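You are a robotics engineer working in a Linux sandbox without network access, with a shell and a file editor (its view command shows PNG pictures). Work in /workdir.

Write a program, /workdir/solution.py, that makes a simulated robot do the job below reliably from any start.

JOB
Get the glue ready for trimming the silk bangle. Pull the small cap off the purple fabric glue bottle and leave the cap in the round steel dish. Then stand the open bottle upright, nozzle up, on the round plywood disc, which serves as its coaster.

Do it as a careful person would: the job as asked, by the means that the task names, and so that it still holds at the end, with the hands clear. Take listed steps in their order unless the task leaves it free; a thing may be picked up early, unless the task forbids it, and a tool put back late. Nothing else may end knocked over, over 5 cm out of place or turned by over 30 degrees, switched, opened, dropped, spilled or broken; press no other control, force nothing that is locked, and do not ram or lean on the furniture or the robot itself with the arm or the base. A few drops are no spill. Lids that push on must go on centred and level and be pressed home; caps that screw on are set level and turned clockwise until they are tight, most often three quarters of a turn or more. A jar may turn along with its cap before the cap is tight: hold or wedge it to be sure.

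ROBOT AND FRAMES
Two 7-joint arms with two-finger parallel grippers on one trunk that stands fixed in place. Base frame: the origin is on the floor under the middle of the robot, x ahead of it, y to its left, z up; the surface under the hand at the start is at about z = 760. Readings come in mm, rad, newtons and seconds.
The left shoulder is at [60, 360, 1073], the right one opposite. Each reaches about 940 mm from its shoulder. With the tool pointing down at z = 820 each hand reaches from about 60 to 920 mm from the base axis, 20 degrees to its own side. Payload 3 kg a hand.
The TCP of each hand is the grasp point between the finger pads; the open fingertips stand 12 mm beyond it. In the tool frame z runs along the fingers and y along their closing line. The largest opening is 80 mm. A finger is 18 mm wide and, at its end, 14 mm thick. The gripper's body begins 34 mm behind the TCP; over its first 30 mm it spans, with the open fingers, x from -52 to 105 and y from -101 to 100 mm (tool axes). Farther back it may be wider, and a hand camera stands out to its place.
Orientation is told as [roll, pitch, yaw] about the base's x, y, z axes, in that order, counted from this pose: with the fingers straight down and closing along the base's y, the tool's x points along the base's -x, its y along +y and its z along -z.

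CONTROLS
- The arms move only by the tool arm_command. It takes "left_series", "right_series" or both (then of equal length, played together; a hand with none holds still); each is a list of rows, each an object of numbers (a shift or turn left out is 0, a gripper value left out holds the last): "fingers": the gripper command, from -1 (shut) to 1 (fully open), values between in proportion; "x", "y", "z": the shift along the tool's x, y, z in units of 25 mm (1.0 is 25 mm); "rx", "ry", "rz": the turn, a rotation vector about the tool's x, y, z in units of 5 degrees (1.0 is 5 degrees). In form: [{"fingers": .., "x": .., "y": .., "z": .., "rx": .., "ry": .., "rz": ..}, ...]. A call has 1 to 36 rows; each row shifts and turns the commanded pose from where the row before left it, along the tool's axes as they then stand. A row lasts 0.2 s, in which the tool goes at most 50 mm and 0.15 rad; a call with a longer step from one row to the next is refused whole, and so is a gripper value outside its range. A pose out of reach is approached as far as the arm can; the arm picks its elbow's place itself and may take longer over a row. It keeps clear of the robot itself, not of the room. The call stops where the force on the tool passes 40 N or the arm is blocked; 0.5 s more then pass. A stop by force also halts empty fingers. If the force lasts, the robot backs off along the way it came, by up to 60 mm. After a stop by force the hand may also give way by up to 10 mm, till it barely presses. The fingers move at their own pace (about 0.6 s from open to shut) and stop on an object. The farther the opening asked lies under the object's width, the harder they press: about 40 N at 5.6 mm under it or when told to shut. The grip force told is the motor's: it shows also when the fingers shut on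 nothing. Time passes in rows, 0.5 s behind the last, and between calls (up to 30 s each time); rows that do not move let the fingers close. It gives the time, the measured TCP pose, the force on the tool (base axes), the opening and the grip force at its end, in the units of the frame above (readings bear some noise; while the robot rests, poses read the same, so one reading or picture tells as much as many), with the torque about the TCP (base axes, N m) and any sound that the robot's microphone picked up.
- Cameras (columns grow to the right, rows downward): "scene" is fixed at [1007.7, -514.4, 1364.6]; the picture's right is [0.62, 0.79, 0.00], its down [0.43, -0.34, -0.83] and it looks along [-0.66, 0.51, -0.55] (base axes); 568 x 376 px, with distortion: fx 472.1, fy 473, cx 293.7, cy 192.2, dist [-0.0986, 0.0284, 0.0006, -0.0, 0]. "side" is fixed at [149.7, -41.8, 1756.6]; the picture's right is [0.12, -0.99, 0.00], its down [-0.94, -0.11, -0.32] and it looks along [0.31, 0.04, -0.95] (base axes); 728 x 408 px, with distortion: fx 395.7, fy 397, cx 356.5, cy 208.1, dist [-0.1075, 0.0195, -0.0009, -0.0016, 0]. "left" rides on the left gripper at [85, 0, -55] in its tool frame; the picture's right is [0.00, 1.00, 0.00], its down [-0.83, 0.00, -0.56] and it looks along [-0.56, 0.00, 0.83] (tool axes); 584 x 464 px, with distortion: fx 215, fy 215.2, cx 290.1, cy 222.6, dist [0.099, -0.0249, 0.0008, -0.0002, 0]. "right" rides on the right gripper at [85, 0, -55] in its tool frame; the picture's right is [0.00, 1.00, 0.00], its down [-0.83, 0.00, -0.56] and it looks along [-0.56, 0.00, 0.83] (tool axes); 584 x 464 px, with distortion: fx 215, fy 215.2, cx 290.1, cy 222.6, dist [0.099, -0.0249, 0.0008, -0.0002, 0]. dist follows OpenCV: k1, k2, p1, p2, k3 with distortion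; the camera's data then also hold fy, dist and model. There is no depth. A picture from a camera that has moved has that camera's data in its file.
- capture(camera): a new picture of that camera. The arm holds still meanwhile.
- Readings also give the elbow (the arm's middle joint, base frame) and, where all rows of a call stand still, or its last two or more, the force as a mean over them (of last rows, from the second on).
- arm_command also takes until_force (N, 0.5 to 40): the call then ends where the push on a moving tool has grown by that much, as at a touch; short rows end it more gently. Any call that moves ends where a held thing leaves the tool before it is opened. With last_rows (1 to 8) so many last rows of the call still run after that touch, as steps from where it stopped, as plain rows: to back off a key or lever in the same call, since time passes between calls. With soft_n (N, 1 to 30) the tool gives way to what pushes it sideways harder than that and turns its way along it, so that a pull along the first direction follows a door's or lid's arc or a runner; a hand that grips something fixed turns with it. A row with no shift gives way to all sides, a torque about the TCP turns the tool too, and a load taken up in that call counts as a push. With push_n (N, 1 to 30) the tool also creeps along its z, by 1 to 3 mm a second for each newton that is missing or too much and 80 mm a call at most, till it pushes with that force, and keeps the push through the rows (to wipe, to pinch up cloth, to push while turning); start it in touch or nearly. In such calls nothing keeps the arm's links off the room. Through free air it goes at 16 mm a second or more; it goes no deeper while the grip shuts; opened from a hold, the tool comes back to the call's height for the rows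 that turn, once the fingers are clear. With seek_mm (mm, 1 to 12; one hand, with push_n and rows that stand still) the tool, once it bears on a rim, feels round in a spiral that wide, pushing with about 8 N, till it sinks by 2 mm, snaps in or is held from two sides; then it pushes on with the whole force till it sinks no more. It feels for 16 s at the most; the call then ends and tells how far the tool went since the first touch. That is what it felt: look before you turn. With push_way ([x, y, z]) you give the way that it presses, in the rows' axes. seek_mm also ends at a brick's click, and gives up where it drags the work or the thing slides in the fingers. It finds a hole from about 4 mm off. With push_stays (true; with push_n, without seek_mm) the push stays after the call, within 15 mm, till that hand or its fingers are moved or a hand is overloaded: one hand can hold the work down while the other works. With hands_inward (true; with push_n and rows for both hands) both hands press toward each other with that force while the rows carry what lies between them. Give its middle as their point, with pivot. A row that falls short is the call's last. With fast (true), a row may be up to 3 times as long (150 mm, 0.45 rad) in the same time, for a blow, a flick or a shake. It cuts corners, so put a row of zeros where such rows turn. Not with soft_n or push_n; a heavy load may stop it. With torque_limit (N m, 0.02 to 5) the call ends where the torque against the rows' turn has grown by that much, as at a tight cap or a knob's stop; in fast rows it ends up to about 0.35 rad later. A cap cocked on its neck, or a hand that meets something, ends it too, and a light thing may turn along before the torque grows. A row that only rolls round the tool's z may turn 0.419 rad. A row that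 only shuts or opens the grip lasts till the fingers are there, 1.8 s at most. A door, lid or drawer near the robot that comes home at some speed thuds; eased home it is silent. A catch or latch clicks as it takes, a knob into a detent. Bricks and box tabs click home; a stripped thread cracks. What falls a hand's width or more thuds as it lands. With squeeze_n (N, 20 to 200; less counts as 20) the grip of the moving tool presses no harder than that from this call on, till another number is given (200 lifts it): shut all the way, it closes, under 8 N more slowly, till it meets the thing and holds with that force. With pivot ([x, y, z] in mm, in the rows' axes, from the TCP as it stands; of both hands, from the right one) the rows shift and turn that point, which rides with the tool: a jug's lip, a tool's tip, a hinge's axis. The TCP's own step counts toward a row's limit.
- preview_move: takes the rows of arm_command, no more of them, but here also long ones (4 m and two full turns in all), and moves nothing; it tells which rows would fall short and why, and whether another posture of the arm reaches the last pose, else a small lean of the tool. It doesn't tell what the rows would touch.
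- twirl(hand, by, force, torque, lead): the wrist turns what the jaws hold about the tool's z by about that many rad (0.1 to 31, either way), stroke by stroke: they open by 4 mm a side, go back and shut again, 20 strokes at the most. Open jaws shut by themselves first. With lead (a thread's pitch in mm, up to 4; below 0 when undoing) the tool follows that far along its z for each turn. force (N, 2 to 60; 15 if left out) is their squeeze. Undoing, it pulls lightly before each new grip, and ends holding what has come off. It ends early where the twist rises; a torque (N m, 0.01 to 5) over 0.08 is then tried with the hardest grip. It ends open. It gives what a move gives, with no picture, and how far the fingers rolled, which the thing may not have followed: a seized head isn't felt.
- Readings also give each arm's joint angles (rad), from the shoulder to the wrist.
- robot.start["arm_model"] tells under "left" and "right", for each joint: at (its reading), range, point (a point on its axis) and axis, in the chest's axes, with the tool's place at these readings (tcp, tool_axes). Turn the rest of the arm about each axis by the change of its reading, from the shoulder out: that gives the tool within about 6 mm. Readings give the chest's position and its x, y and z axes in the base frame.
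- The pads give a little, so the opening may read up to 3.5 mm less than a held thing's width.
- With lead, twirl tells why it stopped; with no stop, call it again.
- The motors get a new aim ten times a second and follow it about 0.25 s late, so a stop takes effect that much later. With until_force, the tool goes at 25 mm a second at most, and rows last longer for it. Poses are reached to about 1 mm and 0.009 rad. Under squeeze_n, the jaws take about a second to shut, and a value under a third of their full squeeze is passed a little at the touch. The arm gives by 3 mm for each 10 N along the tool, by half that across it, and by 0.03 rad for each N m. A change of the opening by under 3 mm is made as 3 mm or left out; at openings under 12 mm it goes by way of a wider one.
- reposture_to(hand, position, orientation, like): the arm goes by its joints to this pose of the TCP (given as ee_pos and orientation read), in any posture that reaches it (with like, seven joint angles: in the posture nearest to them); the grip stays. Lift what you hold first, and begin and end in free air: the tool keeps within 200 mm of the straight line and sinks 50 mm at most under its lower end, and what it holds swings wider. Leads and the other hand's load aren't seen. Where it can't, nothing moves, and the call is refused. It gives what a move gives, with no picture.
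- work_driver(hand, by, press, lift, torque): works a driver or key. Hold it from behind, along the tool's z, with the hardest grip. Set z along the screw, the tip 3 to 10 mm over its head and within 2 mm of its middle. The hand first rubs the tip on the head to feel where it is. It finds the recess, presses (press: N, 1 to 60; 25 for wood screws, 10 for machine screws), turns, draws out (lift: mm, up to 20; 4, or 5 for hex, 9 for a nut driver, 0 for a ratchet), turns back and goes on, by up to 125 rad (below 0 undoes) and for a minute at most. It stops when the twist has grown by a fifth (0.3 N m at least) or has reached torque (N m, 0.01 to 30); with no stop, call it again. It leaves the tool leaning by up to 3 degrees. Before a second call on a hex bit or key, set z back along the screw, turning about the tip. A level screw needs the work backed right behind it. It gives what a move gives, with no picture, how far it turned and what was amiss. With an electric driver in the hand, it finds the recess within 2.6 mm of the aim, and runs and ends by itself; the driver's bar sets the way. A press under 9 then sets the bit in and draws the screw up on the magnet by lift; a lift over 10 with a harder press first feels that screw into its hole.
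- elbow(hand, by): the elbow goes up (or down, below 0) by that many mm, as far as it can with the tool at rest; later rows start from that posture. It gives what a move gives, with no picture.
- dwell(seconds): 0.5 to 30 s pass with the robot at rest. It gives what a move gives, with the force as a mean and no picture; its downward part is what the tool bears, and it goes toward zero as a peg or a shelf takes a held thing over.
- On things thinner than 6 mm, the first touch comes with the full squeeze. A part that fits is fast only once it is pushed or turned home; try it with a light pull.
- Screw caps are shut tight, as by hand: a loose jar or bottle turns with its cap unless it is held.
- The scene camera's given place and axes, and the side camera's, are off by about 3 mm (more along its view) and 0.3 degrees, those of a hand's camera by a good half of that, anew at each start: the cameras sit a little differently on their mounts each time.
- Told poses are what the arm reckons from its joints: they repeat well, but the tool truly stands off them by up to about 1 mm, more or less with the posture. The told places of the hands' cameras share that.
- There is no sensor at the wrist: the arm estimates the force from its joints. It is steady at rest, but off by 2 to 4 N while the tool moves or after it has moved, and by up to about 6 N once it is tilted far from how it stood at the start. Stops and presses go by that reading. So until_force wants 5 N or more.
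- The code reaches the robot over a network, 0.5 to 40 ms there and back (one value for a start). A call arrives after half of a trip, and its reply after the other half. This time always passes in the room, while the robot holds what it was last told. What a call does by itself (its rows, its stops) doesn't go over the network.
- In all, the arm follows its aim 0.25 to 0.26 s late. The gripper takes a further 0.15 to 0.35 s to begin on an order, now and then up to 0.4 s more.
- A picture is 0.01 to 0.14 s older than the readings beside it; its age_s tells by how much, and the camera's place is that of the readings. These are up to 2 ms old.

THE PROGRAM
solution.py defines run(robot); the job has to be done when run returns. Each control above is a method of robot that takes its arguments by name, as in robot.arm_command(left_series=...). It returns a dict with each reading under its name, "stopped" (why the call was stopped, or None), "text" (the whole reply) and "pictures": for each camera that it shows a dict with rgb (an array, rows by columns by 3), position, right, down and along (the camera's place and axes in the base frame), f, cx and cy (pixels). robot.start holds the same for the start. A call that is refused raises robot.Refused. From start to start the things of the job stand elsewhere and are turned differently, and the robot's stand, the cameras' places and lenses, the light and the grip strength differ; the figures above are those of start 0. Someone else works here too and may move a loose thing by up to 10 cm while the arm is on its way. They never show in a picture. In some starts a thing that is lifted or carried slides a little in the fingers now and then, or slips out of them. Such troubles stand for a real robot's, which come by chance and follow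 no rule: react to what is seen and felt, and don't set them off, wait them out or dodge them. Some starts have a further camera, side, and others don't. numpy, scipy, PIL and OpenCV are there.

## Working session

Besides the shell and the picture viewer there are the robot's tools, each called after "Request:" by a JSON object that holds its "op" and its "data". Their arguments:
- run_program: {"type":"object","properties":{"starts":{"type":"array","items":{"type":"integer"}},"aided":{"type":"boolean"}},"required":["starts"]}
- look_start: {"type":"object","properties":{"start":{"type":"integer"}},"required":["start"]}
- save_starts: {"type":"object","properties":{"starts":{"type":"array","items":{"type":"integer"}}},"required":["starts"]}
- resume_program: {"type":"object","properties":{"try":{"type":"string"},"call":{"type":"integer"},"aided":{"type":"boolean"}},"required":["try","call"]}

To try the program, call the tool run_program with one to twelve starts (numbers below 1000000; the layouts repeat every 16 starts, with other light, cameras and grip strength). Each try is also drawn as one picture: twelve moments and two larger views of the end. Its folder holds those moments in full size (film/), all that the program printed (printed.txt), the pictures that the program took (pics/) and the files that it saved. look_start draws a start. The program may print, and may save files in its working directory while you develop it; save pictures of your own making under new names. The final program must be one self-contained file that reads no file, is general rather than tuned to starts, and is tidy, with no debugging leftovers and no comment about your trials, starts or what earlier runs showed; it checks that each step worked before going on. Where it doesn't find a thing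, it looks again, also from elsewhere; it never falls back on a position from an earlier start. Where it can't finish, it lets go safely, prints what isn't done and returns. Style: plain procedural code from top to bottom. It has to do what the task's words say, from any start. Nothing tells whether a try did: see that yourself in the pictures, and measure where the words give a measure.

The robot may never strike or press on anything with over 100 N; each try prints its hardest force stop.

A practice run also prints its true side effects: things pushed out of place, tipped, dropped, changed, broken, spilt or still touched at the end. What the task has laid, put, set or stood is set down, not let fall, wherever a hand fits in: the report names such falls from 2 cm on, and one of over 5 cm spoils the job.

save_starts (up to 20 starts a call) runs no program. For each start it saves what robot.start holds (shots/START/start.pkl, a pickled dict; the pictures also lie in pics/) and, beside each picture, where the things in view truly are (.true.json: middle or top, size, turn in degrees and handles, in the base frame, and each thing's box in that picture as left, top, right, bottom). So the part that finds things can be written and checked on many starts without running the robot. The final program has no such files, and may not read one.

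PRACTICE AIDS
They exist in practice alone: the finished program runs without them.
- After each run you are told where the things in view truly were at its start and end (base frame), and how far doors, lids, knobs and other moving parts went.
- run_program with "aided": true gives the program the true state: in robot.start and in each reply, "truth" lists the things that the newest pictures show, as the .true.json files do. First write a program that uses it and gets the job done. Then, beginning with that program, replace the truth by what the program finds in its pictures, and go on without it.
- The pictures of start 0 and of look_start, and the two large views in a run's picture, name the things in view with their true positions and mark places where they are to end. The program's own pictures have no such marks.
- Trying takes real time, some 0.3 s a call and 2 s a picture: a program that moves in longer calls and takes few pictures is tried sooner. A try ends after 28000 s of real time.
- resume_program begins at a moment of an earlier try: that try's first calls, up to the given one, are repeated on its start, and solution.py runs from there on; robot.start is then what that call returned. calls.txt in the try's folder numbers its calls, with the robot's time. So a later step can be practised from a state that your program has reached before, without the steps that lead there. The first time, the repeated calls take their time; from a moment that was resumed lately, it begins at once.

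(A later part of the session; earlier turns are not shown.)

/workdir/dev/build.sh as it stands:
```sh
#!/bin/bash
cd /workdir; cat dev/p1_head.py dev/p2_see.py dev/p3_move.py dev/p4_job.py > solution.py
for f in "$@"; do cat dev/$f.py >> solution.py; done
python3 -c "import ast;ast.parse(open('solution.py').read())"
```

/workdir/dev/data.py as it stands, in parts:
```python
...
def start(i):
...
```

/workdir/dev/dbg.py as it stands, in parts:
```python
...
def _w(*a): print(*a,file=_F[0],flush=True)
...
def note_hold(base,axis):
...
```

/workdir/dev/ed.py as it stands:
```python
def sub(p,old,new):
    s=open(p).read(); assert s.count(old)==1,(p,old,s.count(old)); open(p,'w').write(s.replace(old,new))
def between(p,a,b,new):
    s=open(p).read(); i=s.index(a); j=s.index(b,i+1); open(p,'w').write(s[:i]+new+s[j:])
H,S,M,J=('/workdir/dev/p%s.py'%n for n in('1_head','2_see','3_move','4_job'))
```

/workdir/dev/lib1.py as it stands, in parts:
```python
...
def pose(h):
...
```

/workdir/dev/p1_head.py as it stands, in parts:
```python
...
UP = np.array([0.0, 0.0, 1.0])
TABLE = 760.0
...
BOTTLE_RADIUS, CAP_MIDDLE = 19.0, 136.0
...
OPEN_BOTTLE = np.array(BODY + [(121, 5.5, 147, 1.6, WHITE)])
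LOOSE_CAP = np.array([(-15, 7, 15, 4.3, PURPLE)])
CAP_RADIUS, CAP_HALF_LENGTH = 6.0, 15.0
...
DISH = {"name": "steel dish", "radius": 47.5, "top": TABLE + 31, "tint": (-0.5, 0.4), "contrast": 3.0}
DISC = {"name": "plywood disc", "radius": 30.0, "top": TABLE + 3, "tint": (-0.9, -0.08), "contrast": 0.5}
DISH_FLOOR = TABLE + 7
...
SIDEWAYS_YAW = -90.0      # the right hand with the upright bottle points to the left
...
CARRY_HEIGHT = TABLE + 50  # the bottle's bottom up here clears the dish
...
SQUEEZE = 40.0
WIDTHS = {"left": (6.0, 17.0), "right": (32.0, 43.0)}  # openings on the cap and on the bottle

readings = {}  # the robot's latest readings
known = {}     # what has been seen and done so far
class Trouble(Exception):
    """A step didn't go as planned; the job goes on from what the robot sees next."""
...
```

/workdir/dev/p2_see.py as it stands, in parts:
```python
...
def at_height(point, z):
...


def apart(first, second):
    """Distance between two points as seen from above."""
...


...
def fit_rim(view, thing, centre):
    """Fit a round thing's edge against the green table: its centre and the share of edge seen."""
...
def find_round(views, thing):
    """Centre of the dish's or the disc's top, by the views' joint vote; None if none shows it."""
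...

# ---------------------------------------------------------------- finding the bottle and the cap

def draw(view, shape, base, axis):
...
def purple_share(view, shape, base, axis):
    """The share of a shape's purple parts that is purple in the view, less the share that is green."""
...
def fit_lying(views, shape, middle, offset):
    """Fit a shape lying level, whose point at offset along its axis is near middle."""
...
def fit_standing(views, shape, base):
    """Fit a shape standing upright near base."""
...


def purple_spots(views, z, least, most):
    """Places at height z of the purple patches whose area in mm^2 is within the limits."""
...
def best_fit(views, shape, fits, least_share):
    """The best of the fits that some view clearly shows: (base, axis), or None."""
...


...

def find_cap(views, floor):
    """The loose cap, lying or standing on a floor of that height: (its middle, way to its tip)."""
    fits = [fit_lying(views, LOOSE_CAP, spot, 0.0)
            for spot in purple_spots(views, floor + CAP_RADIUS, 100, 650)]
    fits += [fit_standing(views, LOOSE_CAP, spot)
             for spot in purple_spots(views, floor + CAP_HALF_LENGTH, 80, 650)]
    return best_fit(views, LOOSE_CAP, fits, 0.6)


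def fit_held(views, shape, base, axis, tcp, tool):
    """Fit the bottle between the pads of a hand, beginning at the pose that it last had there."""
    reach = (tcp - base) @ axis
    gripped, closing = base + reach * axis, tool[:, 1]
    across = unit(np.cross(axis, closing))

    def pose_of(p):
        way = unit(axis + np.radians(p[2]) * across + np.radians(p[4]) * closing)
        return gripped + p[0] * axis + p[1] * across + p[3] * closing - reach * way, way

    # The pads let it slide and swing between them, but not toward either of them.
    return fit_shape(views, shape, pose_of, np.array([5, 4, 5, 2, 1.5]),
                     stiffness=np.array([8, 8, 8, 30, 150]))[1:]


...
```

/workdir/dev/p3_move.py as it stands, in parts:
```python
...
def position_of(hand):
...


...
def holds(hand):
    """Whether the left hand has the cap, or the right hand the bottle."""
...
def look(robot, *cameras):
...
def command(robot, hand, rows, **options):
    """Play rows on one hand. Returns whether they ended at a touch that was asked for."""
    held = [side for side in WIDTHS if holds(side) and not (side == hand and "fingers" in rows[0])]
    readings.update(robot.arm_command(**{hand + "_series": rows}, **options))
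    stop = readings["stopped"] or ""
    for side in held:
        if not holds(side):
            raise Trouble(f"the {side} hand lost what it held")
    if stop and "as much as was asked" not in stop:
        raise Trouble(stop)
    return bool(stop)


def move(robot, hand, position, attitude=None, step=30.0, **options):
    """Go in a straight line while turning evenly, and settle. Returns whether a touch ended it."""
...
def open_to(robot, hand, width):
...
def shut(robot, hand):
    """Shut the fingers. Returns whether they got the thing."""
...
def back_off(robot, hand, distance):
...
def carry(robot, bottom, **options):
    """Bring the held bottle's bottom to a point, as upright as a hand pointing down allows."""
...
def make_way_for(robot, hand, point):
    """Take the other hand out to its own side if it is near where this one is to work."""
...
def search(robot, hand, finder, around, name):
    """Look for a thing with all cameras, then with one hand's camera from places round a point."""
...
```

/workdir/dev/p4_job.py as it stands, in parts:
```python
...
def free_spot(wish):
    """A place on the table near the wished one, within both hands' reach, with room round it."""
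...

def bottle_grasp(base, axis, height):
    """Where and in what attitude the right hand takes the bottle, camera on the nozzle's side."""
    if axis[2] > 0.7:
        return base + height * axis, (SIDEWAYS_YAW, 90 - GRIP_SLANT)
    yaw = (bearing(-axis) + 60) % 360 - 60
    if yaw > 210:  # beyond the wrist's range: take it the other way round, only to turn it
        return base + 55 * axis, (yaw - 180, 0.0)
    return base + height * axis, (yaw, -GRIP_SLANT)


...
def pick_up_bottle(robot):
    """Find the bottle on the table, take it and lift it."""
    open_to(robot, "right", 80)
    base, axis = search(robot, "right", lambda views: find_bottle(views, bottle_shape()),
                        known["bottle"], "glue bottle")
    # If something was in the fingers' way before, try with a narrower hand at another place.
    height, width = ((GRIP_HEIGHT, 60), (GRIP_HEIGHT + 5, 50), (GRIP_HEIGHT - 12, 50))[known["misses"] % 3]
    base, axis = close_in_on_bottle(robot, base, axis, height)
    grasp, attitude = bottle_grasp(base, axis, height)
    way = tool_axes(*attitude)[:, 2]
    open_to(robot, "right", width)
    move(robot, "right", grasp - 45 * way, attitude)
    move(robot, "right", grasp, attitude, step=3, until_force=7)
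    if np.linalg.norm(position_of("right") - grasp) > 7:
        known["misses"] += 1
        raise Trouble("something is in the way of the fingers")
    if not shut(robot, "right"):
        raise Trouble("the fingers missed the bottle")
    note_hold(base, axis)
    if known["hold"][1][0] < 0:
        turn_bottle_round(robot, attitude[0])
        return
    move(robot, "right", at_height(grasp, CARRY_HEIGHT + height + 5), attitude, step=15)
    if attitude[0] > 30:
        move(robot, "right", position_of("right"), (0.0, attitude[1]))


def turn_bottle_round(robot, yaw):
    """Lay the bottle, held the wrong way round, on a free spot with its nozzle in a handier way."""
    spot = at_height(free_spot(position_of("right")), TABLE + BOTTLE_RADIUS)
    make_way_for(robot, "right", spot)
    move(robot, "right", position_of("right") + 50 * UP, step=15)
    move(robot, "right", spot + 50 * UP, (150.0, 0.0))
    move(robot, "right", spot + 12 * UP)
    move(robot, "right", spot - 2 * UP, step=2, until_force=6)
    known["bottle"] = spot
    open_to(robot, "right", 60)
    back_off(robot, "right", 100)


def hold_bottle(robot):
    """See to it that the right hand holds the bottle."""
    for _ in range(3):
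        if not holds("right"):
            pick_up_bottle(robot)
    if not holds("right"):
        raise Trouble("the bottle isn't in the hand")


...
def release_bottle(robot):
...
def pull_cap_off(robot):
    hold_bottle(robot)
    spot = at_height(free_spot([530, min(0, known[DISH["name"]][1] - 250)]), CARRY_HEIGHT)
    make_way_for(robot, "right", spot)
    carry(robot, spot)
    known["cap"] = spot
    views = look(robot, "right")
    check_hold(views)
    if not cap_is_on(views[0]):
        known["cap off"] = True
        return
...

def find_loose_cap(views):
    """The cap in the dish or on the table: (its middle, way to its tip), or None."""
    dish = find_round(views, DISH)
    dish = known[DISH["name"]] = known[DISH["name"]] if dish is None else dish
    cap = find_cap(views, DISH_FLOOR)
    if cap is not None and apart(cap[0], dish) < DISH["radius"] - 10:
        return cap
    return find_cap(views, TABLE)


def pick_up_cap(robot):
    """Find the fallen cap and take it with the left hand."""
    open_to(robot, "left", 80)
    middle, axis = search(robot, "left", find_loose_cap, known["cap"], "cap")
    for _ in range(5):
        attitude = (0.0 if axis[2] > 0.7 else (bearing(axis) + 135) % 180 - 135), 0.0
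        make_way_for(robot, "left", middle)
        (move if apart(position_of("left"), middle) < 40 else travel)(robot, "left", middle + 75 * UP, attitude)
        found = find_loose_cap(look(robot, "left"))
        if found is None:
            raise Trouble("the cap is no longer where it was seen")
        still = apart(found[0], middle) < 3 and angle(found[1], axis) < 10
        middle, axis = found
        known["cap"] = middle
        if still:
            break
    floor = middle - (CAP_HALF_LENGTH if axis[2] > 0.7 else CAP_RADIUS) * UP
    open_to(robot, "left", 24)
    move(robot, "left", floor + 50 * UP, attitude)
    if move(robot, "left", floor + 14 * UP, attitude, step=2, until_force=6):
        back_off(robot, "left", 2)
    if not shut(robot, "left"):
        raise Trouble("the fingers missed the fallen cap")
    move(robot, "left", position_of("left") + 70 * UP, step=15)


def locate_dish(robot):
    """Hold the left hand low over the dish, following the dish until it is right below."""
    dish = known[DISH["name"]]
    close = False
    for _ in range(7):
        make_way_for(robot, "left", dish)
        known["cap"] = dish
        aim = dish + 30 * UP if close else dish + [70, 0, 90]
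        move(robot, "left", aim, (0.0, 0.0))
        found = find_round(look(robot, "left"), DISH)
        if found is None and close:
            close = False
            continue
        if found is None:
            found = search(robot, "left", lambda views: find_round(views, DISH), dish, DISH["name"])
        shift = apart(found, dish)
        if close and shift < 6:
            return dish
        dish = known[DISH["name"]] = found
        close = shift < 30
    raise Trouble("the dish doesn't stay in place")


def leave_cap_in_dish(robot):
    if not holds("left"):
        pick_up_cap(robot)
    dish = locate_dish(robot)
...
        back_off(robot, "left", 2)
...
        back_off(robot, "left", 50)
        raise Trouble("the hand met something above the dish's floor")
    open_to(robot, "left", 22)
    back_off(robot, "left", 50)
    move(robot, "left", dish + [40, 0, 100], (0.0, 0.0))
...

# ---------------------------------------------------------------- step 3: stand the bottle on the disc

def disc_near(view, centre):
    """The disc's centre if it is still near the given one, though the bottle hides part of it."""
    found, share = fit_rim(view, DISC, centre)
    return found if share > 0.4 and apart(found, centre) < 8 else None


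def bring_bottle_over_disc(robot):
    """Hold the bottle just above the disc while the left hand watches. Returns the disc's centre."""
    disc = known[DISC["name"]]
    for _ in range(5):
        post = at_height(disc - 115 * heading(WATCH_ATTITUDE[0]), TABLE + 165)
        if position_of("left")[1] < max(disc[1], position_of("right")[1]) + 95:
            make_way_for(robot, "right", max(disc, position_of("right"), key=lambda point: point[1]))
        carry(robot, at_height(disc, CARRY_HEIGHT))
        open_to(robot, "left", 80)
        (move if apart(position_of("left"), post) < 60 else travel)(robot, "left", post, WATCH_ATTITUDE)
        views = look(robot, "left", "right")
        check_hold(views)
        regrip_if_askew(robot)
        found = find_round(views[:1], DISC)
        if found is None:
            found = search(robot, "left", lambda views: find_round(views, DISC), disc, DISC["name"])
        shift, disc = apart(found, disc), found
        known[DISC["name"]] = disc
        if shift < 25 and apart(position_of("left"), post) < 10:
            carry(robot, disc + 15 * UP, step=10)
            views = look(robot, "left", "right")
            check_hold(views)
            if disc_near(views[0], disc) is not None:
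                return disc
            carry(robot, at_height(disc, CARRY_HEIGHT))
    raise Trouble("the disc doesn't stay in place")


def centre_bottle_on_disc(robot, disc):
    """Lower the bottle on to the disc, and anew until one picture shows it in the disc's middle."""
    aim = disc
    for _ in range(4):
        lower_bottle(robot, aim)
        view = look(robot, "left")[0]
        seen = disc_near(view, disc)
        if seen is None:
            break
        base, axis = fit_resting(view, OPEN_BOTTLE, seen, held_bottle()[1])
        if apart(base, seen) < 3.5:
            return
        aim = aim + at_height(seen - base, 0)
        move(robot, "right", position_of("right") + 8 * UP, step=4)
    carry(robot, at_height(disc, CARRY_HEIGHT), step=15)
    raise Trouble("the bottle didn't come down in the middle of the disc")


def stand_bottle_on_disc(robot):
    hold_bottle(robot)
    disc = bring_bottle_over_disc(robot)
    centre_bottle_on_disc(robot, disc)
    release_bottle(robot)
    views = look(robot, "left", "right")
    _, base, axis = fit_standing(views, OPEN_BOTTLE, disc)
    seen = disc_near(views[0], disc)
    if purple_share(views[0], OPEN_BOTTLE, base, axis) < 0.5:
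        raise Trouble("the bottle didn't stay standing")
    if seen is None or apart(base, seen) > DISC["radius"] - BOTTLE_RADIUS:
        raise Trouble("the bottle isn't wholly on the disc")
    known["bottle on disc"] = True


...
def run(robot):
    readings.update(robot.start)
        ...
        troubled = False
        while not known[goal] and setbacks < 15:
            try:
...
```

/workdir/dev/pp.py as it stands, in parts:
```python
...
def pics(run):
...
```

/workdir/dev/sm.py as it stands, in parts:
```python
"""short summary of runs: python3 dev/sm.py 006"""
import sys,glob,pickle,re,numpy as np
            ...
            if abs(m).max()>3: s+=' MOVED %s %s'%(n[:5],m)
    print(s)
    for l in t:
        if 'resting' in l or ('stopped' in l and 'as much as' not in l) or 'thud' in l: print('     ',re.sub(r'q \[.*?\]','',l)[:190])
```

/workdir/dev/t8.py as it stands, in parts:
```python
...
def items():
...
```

```bash
cd /workdir; python3 - <<'EOF'
exec(open('/workdir/dev/ed.py').read())
sub(S,'''# ---------------------------------------------------------------- finding the bottle and the cap
''','''def round_near(view, thing, centre):
    """The thing's centre if it is still near the given one, though part of it may be hidden."""
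    fits = [fit_rim(view, thing, centre + [x, y, 0]) for x, y in ((4, 0), (0, 4), (-4, 0), (0, -4))]
    found, share = max(fits, key=lambda fit: fit[1])
    return found if share > 0.5 and apart(found, centre) < 10 else None


# ---------------------------------------------------------------- finding the bottle and the cap
''')
between(S,'def find_cap(','def fit_held','''def find_cap(views, floor, possible):
    """The loose cap, lying or standing at a possible place: (its middle, way to its tip)."""
    fits = [fit_lying(views, LOOSE_CAP, spot, 0.0)
            for spot in purple_spots(views, floor + CAP_RADIUS, 100, 650) if possible(spot)]
    fits += [fit_standing(views, LOOSE_CAP, spot)
             for spot in purple_spots(views, floor + CAP_HALF_LENGTH, 80, 650) if possible(spot)]
    return best_fit(views, LOOSE_CAP, fits, 0.6)


''')
sub(M,'''            raise Trouble(f"the {side} hand lost what it held")''','''            known[LOADS[side]] = position_of(side)
            raise Trouble(f"the {LOADS[side]} slipped out of the {side} hand")''')
sub(M,'for side in WIDTHS if','for side in LOADS if')
sub(H,'''WIDTHS = {"left": (6.0, 17.0), "right": (32.0, 43.0)}  # openings on the cap and on the bottle
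''','''LOADS = {"left": "cap", "right": "bottle"}
WIDTHS = {"left": (6.0, 17.0), "right": (32.0, 43.0)}  # a hand's opening on its load
''')
sub(J,'''def bottle_grasp(''','''def work_spot():
    """A free place for handling the bottle, far enough from the dish for the left hand to get there."""
    return free_spot([530, min(0, known[DISH["name"]][1] - 250)])


def bottle_grasp(''')
between(J,'''    note_hold(base, axis)
    if known["hold"][1][0] < 0:''','def hold_bottle','''    note_hold(base, axis)
    move(robot, "right", position_of("right") + (CARRY_HEIGHT - TABLE) * UP, attitude, step=10)
    if axis[2] < 0.7:
        spot = work_spot()
        make_way_for(robot, "right", spot)
        if known["hold"][1][0] < 0:
            turn_bottle_round(robot, spot)
        else:
            move(robot, "right", at_height(spot, position_of("right")[2]), (SIDEWAYS_YAW, attitude[1]))
            carry(robot, at_height(spot, CARRY_HEIGHT))


def turn_bottle_round(robot, spot):
    """Lay the bottle, held the wrong way round, on a spot with its nozzle in a handier way."""
    move(robot, "right", at_height(spot, position_of("right")[2]), (150.0, 0.0))
    move(robot, "right", spot + (BOTTLE_RADIUS + 12) * UP, step=10)
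    move(robot, "right", spot + (BOTTLE_RADIUS - 2) * UP, step=2, until_force=6)
    known["bottle"] = spot
    open_to(robot, "right", 60)
    back_off(robot, "right", 100)


''')
sub(J,'''at_height(free_spot([530, min(0, known[DISH["name"]][1] - 250)]), CARRY_HEIGHT)''','at_height(work_spot(), CARRY_HEIGHT)')
between(J,'def find_loose_cap','def pick_up_cap','''def in_dish(point):
    return apart(point, known[DISH["name"]]) < 0.6 * DISH["radius"]  # its wall mirrors the cap


def find_loose_cap(views):
    """The cap in the dish or on the table: (its middle, way to its tip), or None."""
    dish = find_round(views, DISH)
    if dish is not None:
        known[DISH["name"]] = dish
    return find_cap(views, DISH_FLOOR, in_dish) or find_cap(views, TABLE, lambda spot: not in_dish(spot))


''')
sub(J,'''    """Find the fallen cap and take it with the left hand."""''','''    """Find the fallen cap and take it with the left hand. Returns whether the fingers got it."""''')
between(J,'''    if not shut(robot, "left"):
        raise Trouble("the fingers missed the fallen cap")''','# ---------------------------------------------------------------- step 3','''    if not shut(robot, "left"):
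        open_to(robot, "left", 24)
    move(robot, "left", position_of("left") + 60 * UP, step=15)
    return holds("left")


def locate_dish(robot):
    """Hold the left hand low over the dish, following the dish until it is right below."""
    dish = known[DISH["name"]]
    close = False
    for _ in range(7):
        make_way_for(robot, "left", dish)
        move(robot, "left", dish + ([0, 0, 30] if close else [70, 0, 90]), (0.0, 0.0))
        views = look(robot, "left")
        found = round_near(views[0], DISH, dish)
        if found is None:
            found = find_round(views, DISH)
        if found is None and close:
            close = False
            continue
        if found is None:
            found = search(robot, "left", lambda views: find_round(views, DISH), dish, DISH["name"])
        shift = apart(found, dish)
        if close and shift < 6:
            return dish
        dish = known[DISH["name"]] = found
        close = shift < 30
    raise Trouble("the dish doesn't stay in place")


def set_cap_down(robot):
    """Lower the cap to the dish's floor and let go of it."""
    dish = known["cap"] = locate_dish(robot)
    move(robot, "left", at_height(dish, DISH_FLOOR + 30), (0.0, 0.0), step=4, until_force=7)
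    if move(robot, "left", at_height(dish, DISH_FLOOR + 15), (0.0, 0.0), step=1.5, until_force=6):
        back_off(robot, "left", 2)
    if position_of("left")[2] > DISH_FLOOR + 25:
        back_off(robot, "left", 50)
        raise Trouble("the hand met something above the dish's floor")
    open_to(robot, "left", 22)
    back_off(robot, "left", 50)


def leave_cap_in_dish(robot):
    if not holds("left") or apart(known["bottle"], known[DISH["name"]]) < 230:
        hold_bottle(robot)  # in the hand, it can be kept out of the way
    if holds("left") or pick_up_cap(robot):
        set_cap_down(robot)
    move(robot, "left", position_of("left") + [40, 0, 60], (0.0, 0.0))
    known["cap"] = search(robot, "left", find_loose_cap, known["cap"], "cap")[0]
    if not in_dish(known["cap"]):
        raise Trouble("the cap isn't in the dish")
    known["cap in dish"] = True


''')
between(J,'def disc_near','def bring_bottle_over_disc','')
s=open(J).read().replace('disc_near(views[0], disc)','round_near(views[0], DISC, disc)').replace('disc_near(view, disc)','round_near(view, DISC, disc)'); open(J,'w').write(s)
between(J,'def stand_bottle_on_disc','''    known["bottle on disc"] = True''','''def stands_on_disc(view, disc):
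    """Whether the view shows the bottle standing wholly on the disc."""
    _, base, axis = fit_standing([view], OPEN_BOTTLE, disc)
    seen = round_near(view, DISC, disc)
    return (seen is not None and purple_share(view, OPEN_BOTTLE, base, axis) > 0.5
            and apart(base, seen) < DISC["radius"] - BOTTLE_RADIUS - 3)


def stand_bottle_on_disc(robot):
    hold_bottle(robot)
    disc = bring_bottle_over_disc(robot)
    centre_bottle_on_disc(robot, disc)
    release_bottle(robot)
    if not any(stands_on_disc(view, disc) for view in look(robot, "left", "right")):
        raise Trouble("the bottle doesn't stand wholly on the disc")
''')
sub(J,'setbacks < 15','setbacks < 25')
sub('dev/sm.py',"    print(s)\n","""    cl=[l[4][B]['centre'] for l in L if l[0].startswith('close_in')][:2]
    if cl and abs(np.array(cl[-1])-T0[B]['centre']).max()>3: s+=' BOTTLE MOVED %s'%(np.array(cl[-1])-T0[B]['centre'])
    print(s)
""")
EOF
cat > dev/hook.py <<'EOF'


# ======== forced mishaps, by bottle/dish layout independent scenario table
import os as _os
_H={'n':{}}
def _drop(s,hand,width=80):
    _w('    HOOK drop',hand); readings_=s.r.arm_command(**{hand+'_series':[{'fingers':width/40-1},{},{},{},{}]})
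def _rel(s,hand,d,att=None,step=30):
    move(s.r,hand,position_of(hand)+d,att,step=step)
def HOOK(s,name,kw,who):
    if 'sc' not in _H or _H['robot'] is not s:
        _H.update(robot=s,n={}); key=tuple(np.round(s.start['left_ee_pos'],1))
        _H['sc']=SCEN.get([t for t in s.start['truth'] if t['name']=='steel dish'][0]['centre'][1],lambda *a:None)
    k=who.split('<')[0]+(':pic' if name=='capture' else ''); _H['n'][k]=_H['n'].get(k,0)+1
    _H['sc'](s,k,_H['n'][k],who)
def cap_over_dish(s,k,n,who):      # let the cap fall into the dish from 9 cm
    if k=='locate_dish' and n==2:
        move(s.r,'left',known['steel dish']+[8,5,80],(0,0)); _drop(s,'left',30)
def topple_open(s,k,n,who):        # let the open bottle fall while leaning
    if k=='carry' and 'bring_bottle' in who and not _H['n'].get('done'):
        _H['n']['done']=1; move(s.r,'right',position_of('right'),(-90,45)); _drop(s,'right')
def lay(yaw):
    def f(s,k,n,who):              # leave the bottle lying at another yaw
        if k=='make_way_for' or k=='pick_up_bottle':
            if holds('right') and position_of('right')[2]>815 and not _H['n'].get('done'):
                _H['n']['done']=1; sp=work_spot()
                move(s.r,'right',at_height(sp,829),(yaw,-12)); move(s.r,'right',at_height(sp,781),(yaw,-12),step=8); _drop(s,'right',60)
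    return f
SCEN={167.0:cap_over_dish,305.0:topple_open,287.0:lay(-90),406.0:lay(170),374.0:lay(100)}
EOF
dev/build.sh dbg hook
```

```text
(no output)
```

Request:
{"op": "run_program", "data": {"starts": [2,9,10,12,15], "aided": true}}

```text
start 2: the program ran to its end; ended at 123 s after 93 calls; force stops 0; side effects: none; picture: runs/007_start2/film.png
truly, at the start (base frame, mm): fabric glue bottle middle [682.0, 53.0, 779.0], turned 94.0 degrees; steel dish middle [578.0, 167.0, 776.0], turned 35.0 degrees; plywood pendant disc middle [614.0, -58.0, 761.0], turned -117.0 degrees; tweezer leg middle [673.0, -149.0, 764.0], turned to -0.0 degrees (shut 0.0, open 5.0); tweezers middle [685.0, -144.0, 764.0], turned -2.0 degrees; pearl bead chain middle [679.0, 174.0, 761.0]; round stone middle [671.0, -230.0, 765.0], turned 35.0 degrees; round stone middle [677.0, -243.0, 765.0], turned -14.0 degrees; peacock silk bangle middle [751.0, 192.0, 766.0], turned -90.0 degrees; oval stone middle [656.0, -293.0, 765.0], turned -83.0 degrees; round stone middle [683.0, -259.0, 765.0], turned 57.0 degrees; oval stone middle [670.0, -279.0, 765.0], turned -11.0 degrees; gold ball chain middle [723.0, 151.0, 761.0]; silk strand middle [636.0, 501.0, 761.0]; glue cap middle [619.0, 49.0, 779.0], turned 94.0 degrees; oval stone middle [706.0, -230.0, 765.0], turned -57.0 degrees
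truly, at the end (base frame, mm): fabric glue bottle middle [612.0, -56.0, 836.0], turned -15.0 degrees; steel dish middle [578.0, 167.0, 776.0], turned 36.0 degrees; plywood pendant disc middle [614.0, -58.0, 761.0], turned -117.0 degrees; glue cap middle [578.0, 167.0, 772.0], turned -82.0 degrees; tweezer leg middle [673.0, -149.0, 764.0], turned to -0.0 degrees (shut 0.0, open 5.0); tweezers middle [685.0, -144.0, 764.0], turned -2.0 degrees; round stone middle [671.0, -230.0, 765.0], turned 35.0 degrees; round stone middle [677.0, -243.0, 765.0], turned -14.0 degrees; oval stone middle [706.0, -230.0, 765.0], turned -57.0 degrees; round stone middle [683.0, -259.0, 765.0], turned 57.0 degrees; oval stone middle [704.0, -250.0, 765.0], turned 33.0 degrees; oval stone middle [670.0, -279.0, 765.0], turned -11.0 degrees; oval stone middle [656.0, -293.0, 765.0], turned -83.0 degrees; stone tray middle [685.0, -275.0, 767.0], turned -90.0 degrees; round stone middle [697.0, -278.0, 765.0], turned 70.0 degrees; round stone middle [717.0, -258.0, 765.0], turned -21.0 degrees
truly, parts that move: tweezer leg turns from 0 (shut) to 5 (open) degrees: -0 at the start, -0 to -0 on the way, -0 at the end
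Trying again: the cap slipped out of the left hand
The job is done.

start 9: the program ran to its end; ended at 175 s after 116 calls; force stops 0; side effects: none; picture: runs/007_start9/film.png
truly, at the start (base frame, mm): fabric glue bottle middle [682.0, 3.0, 779.0], turned 94.0 degrees; steel dish middle [488.0, 305.0, 776.0], turned -21.0 degrees; plywood pendant disc middle [492.0, -122.0, 761.0], turned 134.0 degrees; pearl bead chain middle [679.0, 124.0, 761.0]; silk strand middle [636.0, 451.0, 761.0]; peacock silk bangle middle [751.0, 142.0, 766.0], turned -90.0 degrees; silk strand middle [700.0, 429.0, 761.0]; gold ball chain middle [723.0, 101.0, 761.0]; round stone middle [671.0, -280.0, 765.0], turned 35.0 degrees; tweezer leg middle [673.0, -199.0, 764.0], turned to -0.0 degrees (shut 0.0, open 5.0); tweezers middle [685.0, -194.0, 764.0], turned -2.0 degrees; round stone middle [677.0, -293.0, 765.0], turned -14.0 degrees; oval stone middle [656.0, -343.0, 765.0], turned -83.0 degrees; oval stone middle [670.0, -329.0, 765.0], turned -11.0 degrees; round stone middle [683.0, -309.0, 765.0], turned 57.0 degrees; stone tray middle [685.0, -325.0, 767.0], turned -90.0 degrees
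truly, at the end (base frame, mm): fabric glue bottle middle [493.0, -126.0, 836.0], turned -18.0 degrees; steel dish middle [488.0, 305.0, 776.0], turned -21.0 degrees; plywood pendant disc middle [492.0, -122.0, 761.0], turned 134.0 degrees; round stone middle [671.0, -280.0, 765.0], turned 35.0 degrees; tweezer leg middle [673.0, -199.0, 764.0], turned to -0.0 degrees (shut 0.0, open 5.0); tweezers middle [685.0, -194.0, 764.0], turned -2.0 degrees; round stone middle [677.0, -293.0, 765.0], turned -14.0 degrees; oval stone middle [656.0, -343.0, 765.0], turned -83.0 degrees; oval stone middle [670.0, -329.0, 765.0], turned -11.0 degrees; round stone middle [683.0, -309.0, 765.0], turned 57.0 degrees; stone tray middle [685.0, -325.0, 767.0], turned -90.0 degrees; oval stone middle [686.0, -337.0, 765.0], turned -80.0 degrees; oval stone middle [706.0, -280.0, 765.0], turned -57.0 degrees; oval stone middle [704.0, -300.0, 765.0], turned 33.0 degrees; round stone middle [717.0, -308.0, 765.0], turned -21.0 degrees; pearl bead chain middle [679.0, 124.0, 761.0]
truly, parts that move: tweezer leg turns from 0 (shut) to 5 (open) degrees: -0 at the start, -0 to -0 on the way, -0 at the end; kitchen scale tare button slides from 0 (shut) to 2 (open) mm: -0 at the start, -0 to -0 on the way, -0 at the end
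Trying again: the bottle slipped out of the right hand
The job is done.

start 10: the program ran to its end; ended at 147 s after 174 calls; force stops 0; side effects: none; picture: runs/007_start10/film.png
truly, at the start (base frame, mm): fabric glue bottle middle [632.0, 53.0, 779.0], turned 94.0 degrees; steel dish middle [482.0, 287.0, 776.0], turned -57.0 degrees; plywood pendant disc middle [351.0, -258.0, 761.0], turned -24.0 degrees; oval stone middle [605.0, -293.0, 765.0], turned -83.0 degrees; blue stone strip middle [622.0, -309.0, 765.0], turned -8.0 degrees; oval stone middle [620.0, -279.0, 765.0], turned -11.0 degrees; oval stone middle [636.0, -287.0, 765.0], turned -80.0 degrees; stone tray middle [635.0, -275.0, 767.0], turned -90.0 degrees; round stone middle [632.0, -259.0, 765.0], turned 57.0 degrees; round stone middle [647.0, -278.0, 765.0], turned 70.0 degrees; round stone middle [627.0, -243.0, 765.0], turned -14.0 degrees; round stone middle [621.0, -230.0, 765.0], turned 35.0 degrees; oval stone middle [654.0, -250.0, 765.0], turned 33.0 degrees; white stone strip middle [640.0, -230.0, 765.0], turned 59.0 degrees; round stone middle [667.0, -258.0, 765.0], turned -21.0 degrees; oval stone middle [656.0, -230.0, 765.0], turned -57.0 degrees
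truly, at the end (base frame, mm): fabric glue bottle middle [500.0, -12.0, 779.0], turned 7.0 degrees; steel dish middle [482.0, 287.0, 776.0], turned -57.0 degrees; plywood pendant disc middle [351.0, -258.0, 761.0], turned -24.0 degrees; glue cap middle [492.0, 50.0, 779.0], turned 7.0 degrees; silk strand middle [586.0, 501.0, 761.0]; plastic bangle middle [685.0, -4.0, 766.0], turned -90.0 degrees; tweezers middle [635.0, -144.0, 764.0], turned -2.0 degrees; tweezer leg middle [623.0, -150.0, 764.0], turned to -0.0 degrees (shut 0.0, open 5.0); silk strand middle [650.0, 479.0, 761.0]; pearl bead chain middle [629.0, 174.0, 761.0]; gold ball chain middle [673.0, 151.0, 761.0]; silk thread spool middle [753.0, 30.0, 774.0], turned 166.0 degrees; round stone middle [621.0, -230.0, 765.0], turned 35.0 degrees; wrapped bangle middle [715.0, 530.0, 766.0], turned -90.0 degrees; peacock silk bangle middle [701.0, 192.0, 766.0], turned -90.0 degrees; white stone strip middle [640.0, -230.0, 765.0], turned 59.0 degrees
truly, parts that move: tweezer leg turns from 0 (shut) to 5 (open) degrees: -0 at the start, -0 to -0 on the way, -0 at the end; kitchen scale tare button slides from 0 (shut) to 2 (open) mm: -0 at the start, -0 to -0 on the way, -0 at the end
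Trying again: the bottle slipped out of the right hand
Trying again: the right hand fell short of its aim
Trying again: the right hand fell short of its aim
Trying again: the right hand fell short of its aim
Trying again: the right hand fell short of its aim
Trying again: the right hand fell short of its aim
Trying again: the right hand fell short of its aim
Trying again: the right hand fell short of its aim
Trying again: the right hand fell short of its aim
Trying again: the right hand fell short of its aim
Trying again: the right hand fell short of its aim
Trying again: the right hand fell short of its aim
Trying again: the right hand fell short of its aim
Trying again: the right hand fell short of its aim
Trying again: the right hand fell short of its aim
Trying again: the right hand fell short of its aim
Trying again: the right hand fell short of its aim
Trying again: the right hand fell short of its aim
Trying again: the right hand fell short of its aim
Trying again: the right hand fell short of its aim
Trying again: the right hand fell short of its aim
Trying again: the right hand fell short of its aim
Trying again: the right hand fell short of its aim
Trying again: the right hand fell short of its aim
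Trying again: the right hand fell short of its aim
Not done: pull the cap off the bottle; leave the cap in the steel dish; stand the bottle on the plywood disc

start 12: the program ran to its end; ended at 145 s after 95 calls; force stops 0; side effects: none; picture: runs/007_start12/film.png
truly, at the start (base frame, mm): fabric glue bottle middle [682.0, 103.0, 779.0], turned 94.0 degrees; steel dish middle [415.0, 406.0, 776.0], turned 147.0 degrees; plywood pendant disc middle [394.0, 12.0, 761.0], turned 37.0 degrees; round stone middle [671.0, -180.0, 765.0], turned 35.0 degrees; oval stone middle [656.0, -243.0, 765.0], turned -83.0 degrees; round stone middle [677.0, -193.0, 765.0], turned -14.0 degrees; oval stone middle [670.0, -229.0, 765.0], turned -11.0 degrees; round stone middle [683.0, -209.0, 765.0], turned 57.0 degrees; stone tray middle [685.0, -225.0, 767.0], turned -90.0 degrees; blue stone strip middle [672.0, -259.0, 765.0], turned -8.0 degrees; oval stone middle [686.0, -237.0, 765.0], turned -80.0 degrees; oval stone middle [704.0, -200.0, 765.0], turned 33.0 degrees; round stone middle [697.0, -228.0, 765.0], turned 70.0 degrees; oval stone middle [706.0, -180.0, 765.0], turned -57.0 degrees; tweezer leg middle [673.0, -100.0, 764.0], turned to -0.0 degrees (shut 0.0, open 5.0); tweezers middle [685.0, -94.0, 764.0], turned -2.0 degrees
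truly, at the end (base frame, mm): fabric glue bottle middle [392.0, 12.0, 836.0], turned -60.0 degrees; steel dish middle [415.0, 406.0, 776.0], turned 147.0 degrees; plywood pendant disc middle [394.0, 12.0, 761.0], turned 37.0 degrees; glue cap middle [412.0, 404.0, 772.0], turned -76.0 degrees; tweezer leg middle [673.0, -100.0, 764.0], turned to -0.0 degrees (shut 0.0, open 5.0); tweezers middle [685.0, -94.0, 764.0], turned -2.0 degrees; oval stone middle [656.0, -243.0, 765.0], turned -83.0 degrees; oval stone middle [670.0, -229.0, 765.0], turned -11.0 degrees; round stone middle [683.0, -209.0, 765.0], turned 57.0 degrees; stone tray middle [685.0, -225.0, 767.0], turned -90.0 degrees; blue stone strip middle [672.0, -259.0, 765.0], turned -8.0 degrees; oval stone middle [706.0, -180.0, 765.0], turned -57.0 degrees; oval stone middle [686.0, -237.0, 765.0], turned -80.0 degrees; oval stone middle [704.0, -200.0, 765.0], turned 33.0 degrees; round stone middle [697.0, -228.0, 765.0], turned 70.0 degrees; pearl bead chain middle [679.0, 224.0, 761.0]
truly, parts that move: tweezer leg turns from 0 (shut) to 5 (open) degrees: -0 at the start, -0 to -0 on the way, -0 at the end
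Trying again: the bottle slipped out of the right hand
The job is done.

start 15: the program ran to its end; ended at 294 s after 215 calls; force stops 0; side effects: bangle green was pushed out of place; spool teal was pushed out of place; thread wisp was pushed out of place; picture: runs/007_start15/film.png
truly, at the start (base frame, mm): fabric glue bottle middle [632.0, 53.0, 779.0], turned 94.0 degrees; steel dish middle [463.0, 374.0, 776.0], turned 159.0 degrees; plywood pendant disc middle [445.0, 40.0, 761.0], turned -1.0 degrees; round stone middle [621.0, -230.0, 765.0], turned 35.0 degrees; tweezer leg middle [623.0, -150.0, 764.0], turned to -0.0 degrees (shut 0.0, open 5.0); tweezers middle [635.0, -144.0, 764.0], turned -2.0 degrees; round stone middle [627.0, -243.0, 765.0], turned -14.0 degrees; white stone strip middle [640.0, -230.0, 765.0], turned 59.0 degrees; round stone middle [632.0, -259.0, 765.0], turned 57.0 degrees; oval stone middle [620.0, -279.0, 765.0], turned -11.0 degrees; oval stone middle [656.0, -230.0, 765.0], turned -57.0 degrees; oval stone middle [605.0, -293.0, 765.0], turned -83.0 degrees; oval stone middle [654.0, -250.0, 765.0], turned 33.0 degrees; stone tray middle [635.0, -275.0, 767.0], turned -90.0 degrees; oval stone middle [636.0, -287.0, 765.0], turned -80.0 degrees; round stone middle [647.0, -278.0, 765.0], turned 70.0 degrees
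truly, at the end (base frame, mm): fabric glue bottle middle [475.0, -281.0, 833.0], turned -74.0 degrees; steel dish middle [463.0, 374.0, 776.0], turned 159.0 degrees; plywood pendant disc middle [445.0, 40.0, 761.0], turned -1.0 degrees; silk strand middle [586.0, 501.0, 761.0]; stone tray middle [635.0, -275.0, 767.0], turned -90.0 degrees; silk strand middle [650.0, 479.0, 761.0]; round stone middle [627.0, -243.0, 765.0], turned -14.0 degrees; round stone middle [621.0, -230.0, 765.0], turned 35.0 degrees; oval stone middle [654.0, -250.0, 765.0], turned 33.0 degrees; round stone middle [667.0, -258.0, 765.0], turned -21.0 degrees; oval stone middle [656.0, -230.0, 765.0], turned -57.0 degrees; glue gun trigger middle [700.0, -538.0, 776.0], turned to -0.0 degrees (shut 0.0, open 22.0); silicone mat middle [690.0, -540.0, 762.0], turned -90.0 degrees; cotton swab middle [740.0, -395.0, 762.0], turned 4.0 degrees; hot glue gun middle [689.0, -526.0, 776.0], turned -90.0 degrees; cotton swab middle [740.0, -375.0, 762.0], turned -10.0 degrees
truly, parts that move: tweezer leg turns from 0 (shut) to 5 (open) degrees: -0 at the start, -0 to -0 on the way, -0 at the end; glue gun trigger turns from 0 (shut) to 22 (open) degrees: -0 at the start, -0 to -0 on the way, -0 at the end; glue stick slides from 0 (shut) to 55 (open) mm: 0 at the start, 0 to 0 on the way, 0 at the end
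Trying again: the bottle slipped out of the right hand
Trying again: the bottle slipped out of the right hand
Trying again: the bottle slipped out of the right hand
Trying again: the cap slipped out of the left hand
Trying again: the cap isn't in the dish
Trying again: the left hand fell short of its aim
Trying again: the left hand fell short of its aim
Trying again: the left hand fell short of its aim
Trying again: the left hand fell short of its aim
Trying again: the left hand fell short of its aim
Trying again: the left hand fell short of its aim
Trying again: the cap isn't in the dish
Trying again: the left hand fell short of its aim
Trying again: the left hand fell short of its aim
Trying again: the left hand fell short of its aim
Trying again: the left hand fell short of its aim
Trying again: the left hand fell short of its aim
Trying again: the left hand fell short of its aim
Trying again: the cap isn't in the dish
Trying again: the left hand fell short of its aim
Trying again: the left hand fell short of its aim
Trying again: the left hand fell short of its aim
Trying again: the left hand fell short of its aim
Trying again: the left hand fell short of its aim
Trying again: the left hand fell short of its aim
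Not done: leave the cap in the steel dish; stand the bottle on the plywood disc
```

```bash
cd /workdir; cat > dev/lg.sh <<'EOF'
#!/bin/bash
# lg.sh run from to
awk -v a=$2 -v b=$3 '/^[0-9]/{n=$1} n>=a&&n<=b' /workdir/runs/$1/dbg.txt | grep -v "pic \(scene\|side\)" | sed "s/, ('dish[^)]*)//;s/, ('disc[^)]*)//;s/('dish[^)]*)//;s/the commanded pose.*//;s/look_everywhere<//;s/<[a-z_]* \[/ [/" | cut -c1-210
EOF
chmod +x dev/lg.sh; dev/lg.sh 007_start10 20 34; echo; dev/lg.sh 007_start15 20 135 | grep -v "open_to\|pic right search\|dwell" | sed 's/ F \[[^]]*\]//' | cut -c1-170 | tail -n +1 | awk 'NR<4||/stopped|HOOK|thud/||NR>58'
```

```text
20 21.5 R shut [624, 54, 780] [0, -12, 4] F [2, 1, 1] w 80.0 37.8 q [0.5, 0.8, 0.2, 1.7, -0.5, 0.5, 0.9]  
    hold h=78.8 slant=11.9 err [-2.   0.4  0. ] tilt 90.0/90
21 23.6 R pick_up_bottle [624, 53, 830] [0, -12, 4] F [0, 1, -4] w 80.0 37.8 q [0.5, 0.7, 0.2, 1.7, -0.4, 0.6, 0.9]  
    HOOK drop right
22 33.6 R pick_up_bottle [495, 28, 782] [0, -12, -116] F [-1, 1, 2] w 80.0 60.1 q [1.9, 1.7, -1.5, 1.8, 1.6, 1.6, 2.1]  
23 dwell
24 37.6 R back_off [504, 42, 860] [0, -12, -116] F [2, 0, 0] w 80.0 60.1 q [1.8, 1.7, -1.7, 1.8, 1.5, 1.8, 2.1]  
25 38.7 R open_to [504, 42, 860] [0, -12, -116] F [2, 0, 0] w 80.0 80.0 q [1.8, 1.7, -1.7, 1.8, 1.5, 1.8, 2.1]  
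27   pic right search [('ttle', [500, -12, 779], 90), (' cap', [492, 50, 779], 90)]
28   pic left search [('ttle', [500, -12, 779], 90), (' cap', [492, 50, 779], 90)]
30 42.5 R travel [504, 42, 1010] [0, -12, -116] F [1, 2, 1] w 80.0 80.0 q [1.8, 1.4, -1.8, 1.7, 1.2, 1.9, 2.1]  
31 43.3 R travel [504, 40, 1009] [0, -12, -119] F [0, -1, 1] w 80.0 80.0 q [1.7, 1.7, -2.0, 1.7, 1.5, 2.1, 2.1]  
32 dwell
34   pic right search [('ttle', [500, -12, 779], 90), (' cap', [492, 50, 779], 90)]

20 20.3 R shut [628, 52, 779] [1, -12, 4] w 79.9 38.1 q [0.5, 0.8, 0.1, 1.7, -0.4, 0.5, 0.9]  
    hold h=79.0 slant=12.1 err [ 2.3 -0.6  0. ] tilt 90.0/90
21 21.9 R pick_up_bottle [627, 52, 829] [0, -12, 4] w 79.9 27.2 q [0.5, 0.7, 0.1, 1.7, -0.4, 0.6, 0.8]  stopped in row 7 (right hand): the held thing left the tool; 
    HOOK drop right
60 87.7 R pick_up_bottle [634, -79, 829] [0, -12, -12] w 79.9 28.2 q [0.7, 0.6, -0.2, 2.0, -0.0, 0.4, 0.8]  stopped in row 12 (right hand): the held thing left the tool; 
    hold h=78.8 slant=11.8 err [ 0.3 -1.4 -1.7] tilt 0.5/0
92 132.8 L pull_cap_off [554, -32, 958] [0, 65, 90] w 36.4 38.1 q [0.2, 0.3, 0.3, 2.1, 1.6, 0.9, 0.8]  
93 135.3 L pull_cap_off [554, -59, 946] [0, 65, 90] w 36.4 38.1 q [0.3, 0.4, 0.3, 2.1, 1.6, 0.8, 0.8]  
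94 137.0 L shut [554, -59, 946] [-1, 65, 89] w 11.9 38.1 q [0.3, 0.4, 0.3, 2.1, 1.6, 0.8, 0.8]  
95 140.2 L pull_cap_off [554, -59, 979] [0, 65, 90] w 11.9 38.1 q [0.3, 0.3, 0.3, 2.1, 1.6, 0.8, 0.8] pop 
96 141.9 L pull_cap_off [553, 60, 978] [0, 65, 91] w 0.0 38.1 q [0.1, 0.2, 0.2, 2.2, 1.5, 1.0, 0.8] thud stopped in row 8 (left hand): the held thing left the tool; 
99 147.2 L back_off [553, 132, 1012] [0, 65, 91] w 24.1 38.1 q [0.0, 0.1, 0.1, 2.3, 1.4, 1.1, 0.8]  
100 151.9 L travel [450, 351, 1040] [0, 0, 0] w 24.1 38.1 q [0.0, -0.4, 0.0, 2.6, 0.0, 1.0, 0.0]  
101 153.0 R carry [555, -58, 888] [0, 78, -90] w 24.1 38.1 q [0.4, 0.5, -0.1, 2.2, 1.7, 1.3, 0.5]  
102   pic right pull_cap_off [('ttle', [555, -58, 884], 0), (' cap', [742, -1, 765], 94)]
    hold h=106.4 slant=11.2 err [  1.3   1.5 -29.1] tilt 1.2/0
106   pic left search [('ttle', [555, -58, 884], 0), (' cap', [742, -1, 765], 94)]
108 157.9 R carry [555, -255, 916] [-1, 79, -92] w 79.6 38.1 q [0.1, 0.4, -0.3, 2.2, 1.4, 1.6, 0.5]  
109 161.2 L travel [745, -2, 1012] [0, 0, -18] w 79.6 38.1 q [0.4, 0.9, 0.2, 0.9, -0.2, 1.4, 0.2]  
110 163.4 L travel [745, -3, 840] [0, 0, -18] w 79.6 38.1 q [0.4, 1.0, 0.2, 1.1, -0.2, 1.1, 0.2]  
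111   pic left pick_up_cap [('ttle', [555, -255, 909], 1), (' cap', [742, -1, 765], 94)]
112 164.6 L pick_up_cap [743, -1, 842] [0, 0, -22] w 79.6 38.1 q [0.4, 1.0, 0.2, 1.1, -0.2, 1.1, 0.2]  
113   pic left pick_up_cap [('ttle', [555, -255, 909], 1), (' cap', [742, -1, 765], 94)]
115 167.8 L pick_up_cap [742, -1, 810] [0, 0, -22] w 23.8 38.1 q [0.4, 1.1, 0.2, 1.1, -0.2, 1.0, 0.2]  
116 170.2 L pick_up_cap [742, -1, 796] [0, 0, -22] w 23.8 38.1 q [0.4, 1.1, 0.2, 1.1, -0.2, 1.0, 0.2]  stopped in row 10 (left hand): the force on the tool changed by as 
117 171.3 L back_off [742, -1, 798] [0, 0, -22] w 23.8 38.1 q [0.4, 1.1, 0.2, 1.1, -0.2, 1.0, 0.2]  
118 172.9 L shut [742, -1, 798] [0, 0, -22] w 0.0 38.1 q [0.4, 1.1, 0.2, 1.1, -0.2, 1.0, 0.2]  
120 176.1 L pick_up_cap [742, -2, 858] [0, 0, -22] w 24.1 38.1 q [0.4, 1.0, 0.2, 1.1, -0.2, 1.1, 0.2]  
121 178.0 L leave_cap_in_dish [780, -1, 917] [0, 0, 0] w 24.1 38.1 q [0.4, 1.2, 0.1, 0.5, -0.1, 1.4, 0.5]  
124   pic left search [('ttle', [555, -255, 909], 1), (' cap', [742, -1, 765], 94)]
127 181.7 L back_off [780, -1, 925] [0, 0, 0] w 24.1 38.1 q [0.4, 1.2, 0.1, 0.5, -0.1, 1.4, 0.5]  
129 184.6 L back_off [777, 0, 949] [0, 0, 0] w 24.1 38.1 q [0.5, 1.3, 0.1, 0.4, -0.1, 1.5, 0.5]  
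131 187.6 L back_off [775, 1, 972] [0, 0, 0] w 24.1 38.1 q [0.5, 1.1, 0.0, 0.5, -0.0, 1.5, 0.5]  
133 190.3 L back_off [774, 1, 983] [0, 0, 0] w 24.1 38.1 q [0.5, 1.2, 0.0, 0.4, -0.0, 1.5, 0.5]  
135 193.0 L back_off [773, 2, 992] [0, 0, 0] w 24.1 38.1 q [0.5, 1.1, 0.0, 0.5, -0.0, 1.5, 0.5]  
```

```bash
cd /workdir; python3 dev/sm.py 00[567] | grep "^00" ; grep -c " pop" runs/00[567]*/dbg.txt | tr '\n' ' '; python3 - <<'EOF'
import sys; sys.path.insert(0,'/workdir/dev')
from pp import pics
P=pics('007_start15')
for n,(w,c,r,rd,T) in P.items():
    if n<130 and c in('scene',): print(n,[(k,T[k]['centre']) for k in T if k in('plastic bangle','fabric glue bottle')],[t['centre'] for t in r['truth'] if 'spool' in t['name'] and t['centre'][0]<820])
print([k for k in P[3][2].keys()])
EOF
grep -o "heard[^;]*" runs/007_start15/calls.txt | sort | uniq -c | head; python3 dev/pp.py 007_start15:111,124
```

```text
005_start0 calls 147 t 180.0 off [ 1. -6.] tilt 0 cap [-10.   2.   6.]
005_start1 calls 72 t 100.8 off [ 2. -6.] tilt 0 cap [-1. -3. -4.]
006_start2 calls 518 t 311.4 off [-144.  -39.] tilt 1 cap [ 67.   0. 101.]
007_start2 calls 91 t 122.7 off [-2.  2.] tilt 0 cap [ 0.  0. -4.]
006_start6 calls 101 t 142.1 off [ 1. -2.] tilt 0 cap [-1. -3. -4.]
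005_start7 calls 88 t 114.1 off [ 1. -5.] tilt 0 cap [ 1. -1. -4.]
005_start8 calls 91 t 119.7 off [ 1. -3.] tilt 0 cap [-8. -2. -4.]
007_start9 calls 114 t 175.0 off [ 1. -4.] tilt 0 cap [-2.  1. -4.]
006_start9 calls 70 t 93.8 off [0. 0.] tilt 0 cap [-3. -5. -4.]
007_start10 calls 171 t 147.0 off [149. 246.] tilt 90 cap [  10. -237.    3.]
006_start10 calls 74 t 92.5 off [1. 1.] tilt 0 cap [-3. -2. -4.]
006_start11 calls 108 t 145.4 off [0. 2.] tilt 0 cap [ 7. -2. -4.]
006_start12 calls 83 t 106.7 off [-2.  1.] tilt 0 cap [-2. -2. -4.]
007_start12 calls 92 t 144.9 off [-2.  0.] tilt 0 cap [-3. -2. -4.]
006_start13 calls 90 t 119.1 off [-1. -2.] tilt 0 cap [ 4.  0. -4.]
006_start14 calls 209 t 300.8 off [ 1. -3.] tilt 0 cap [-3.  2. -4.]
007_start15 calls 212 t 294.2 off [ 110. -295.] tilt 1 cap [ 279. -375.  -11.]
006_start15 calls 70 t 90.3 off [ 1. -5.] tilt 0 cap [-1. -1. -4.]
runs/005_start0/dbg.txt:1 runs/005_start1/dbg.txt:1 runs/005_start7/dbg.txt:1 runs/005_start8/dbg.txt:1 runs/006_start10/dbg.txt:1 runs/006_start11/dbg.txt:1 runs/006_start12/dbg.txt:1 runs/006_start13/dbg.txt:1 runs/006_start14/dbg.txt:1 runs/006_start15/dbg.txt:1 runs/006_start2/dbg.txt:1 runs/006_start6/dbg.txt:1 runs/006_start9/dbg.txt:1 runs/007_start10/dbg.txt:0 runs/007_start12/dbg.txt:1 runs/007_start15/dbg.txt:1 runs/007_start2/dbg.txt:1 runs/007_start9/dbg.txt:1 3 [('fabric glue bottle', [632.0, 53.0, 779.0])] []
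7 [('fabric glue bottle', [632.0, 53.0, 779.0])] []
26 [('fabric glue bottle', [630.0, 54.0, 779.0]), ('plastic bangle', [685.0, -4.0, 766.0])] [[753.0, 30.0, 774.0], [790.0, 51.0, 774.0]]
45 [('fabric glue bottle', [705.0, -91.0, 779.0]), ('plastic bangle', [792.0, -42.0, 766.0])] [[766.0, 30.0, 774.0], [803.0, 48.0, 775.0]]
65 [('fabric glue bottle', [655.0, -82.0, 779.0]), ('plastic bangle', [792.0, -42.0, 766.0])] [[766.0, 30.0, 774.0], [803.0, 48.0, 775.0]]
104 [('fabric glue bottle', [555.0, -58.0, 884.0]), ('plastic bangle', [792.0, -42.0, 766.0])] [[766.0, 30.0, 774.0], [803.0, 48.0, 775.0]]
122 [('fabric glue bottle', [555.0, -255.0, 909.0]), ('plastic bangle', [792.0, -42.0, 766.0])] [[767.0, 30.0, 774.0], [803.0, 48.0, 775.0]]
['stopped', 'text', 'taken', 'truth', 'pictures']
```

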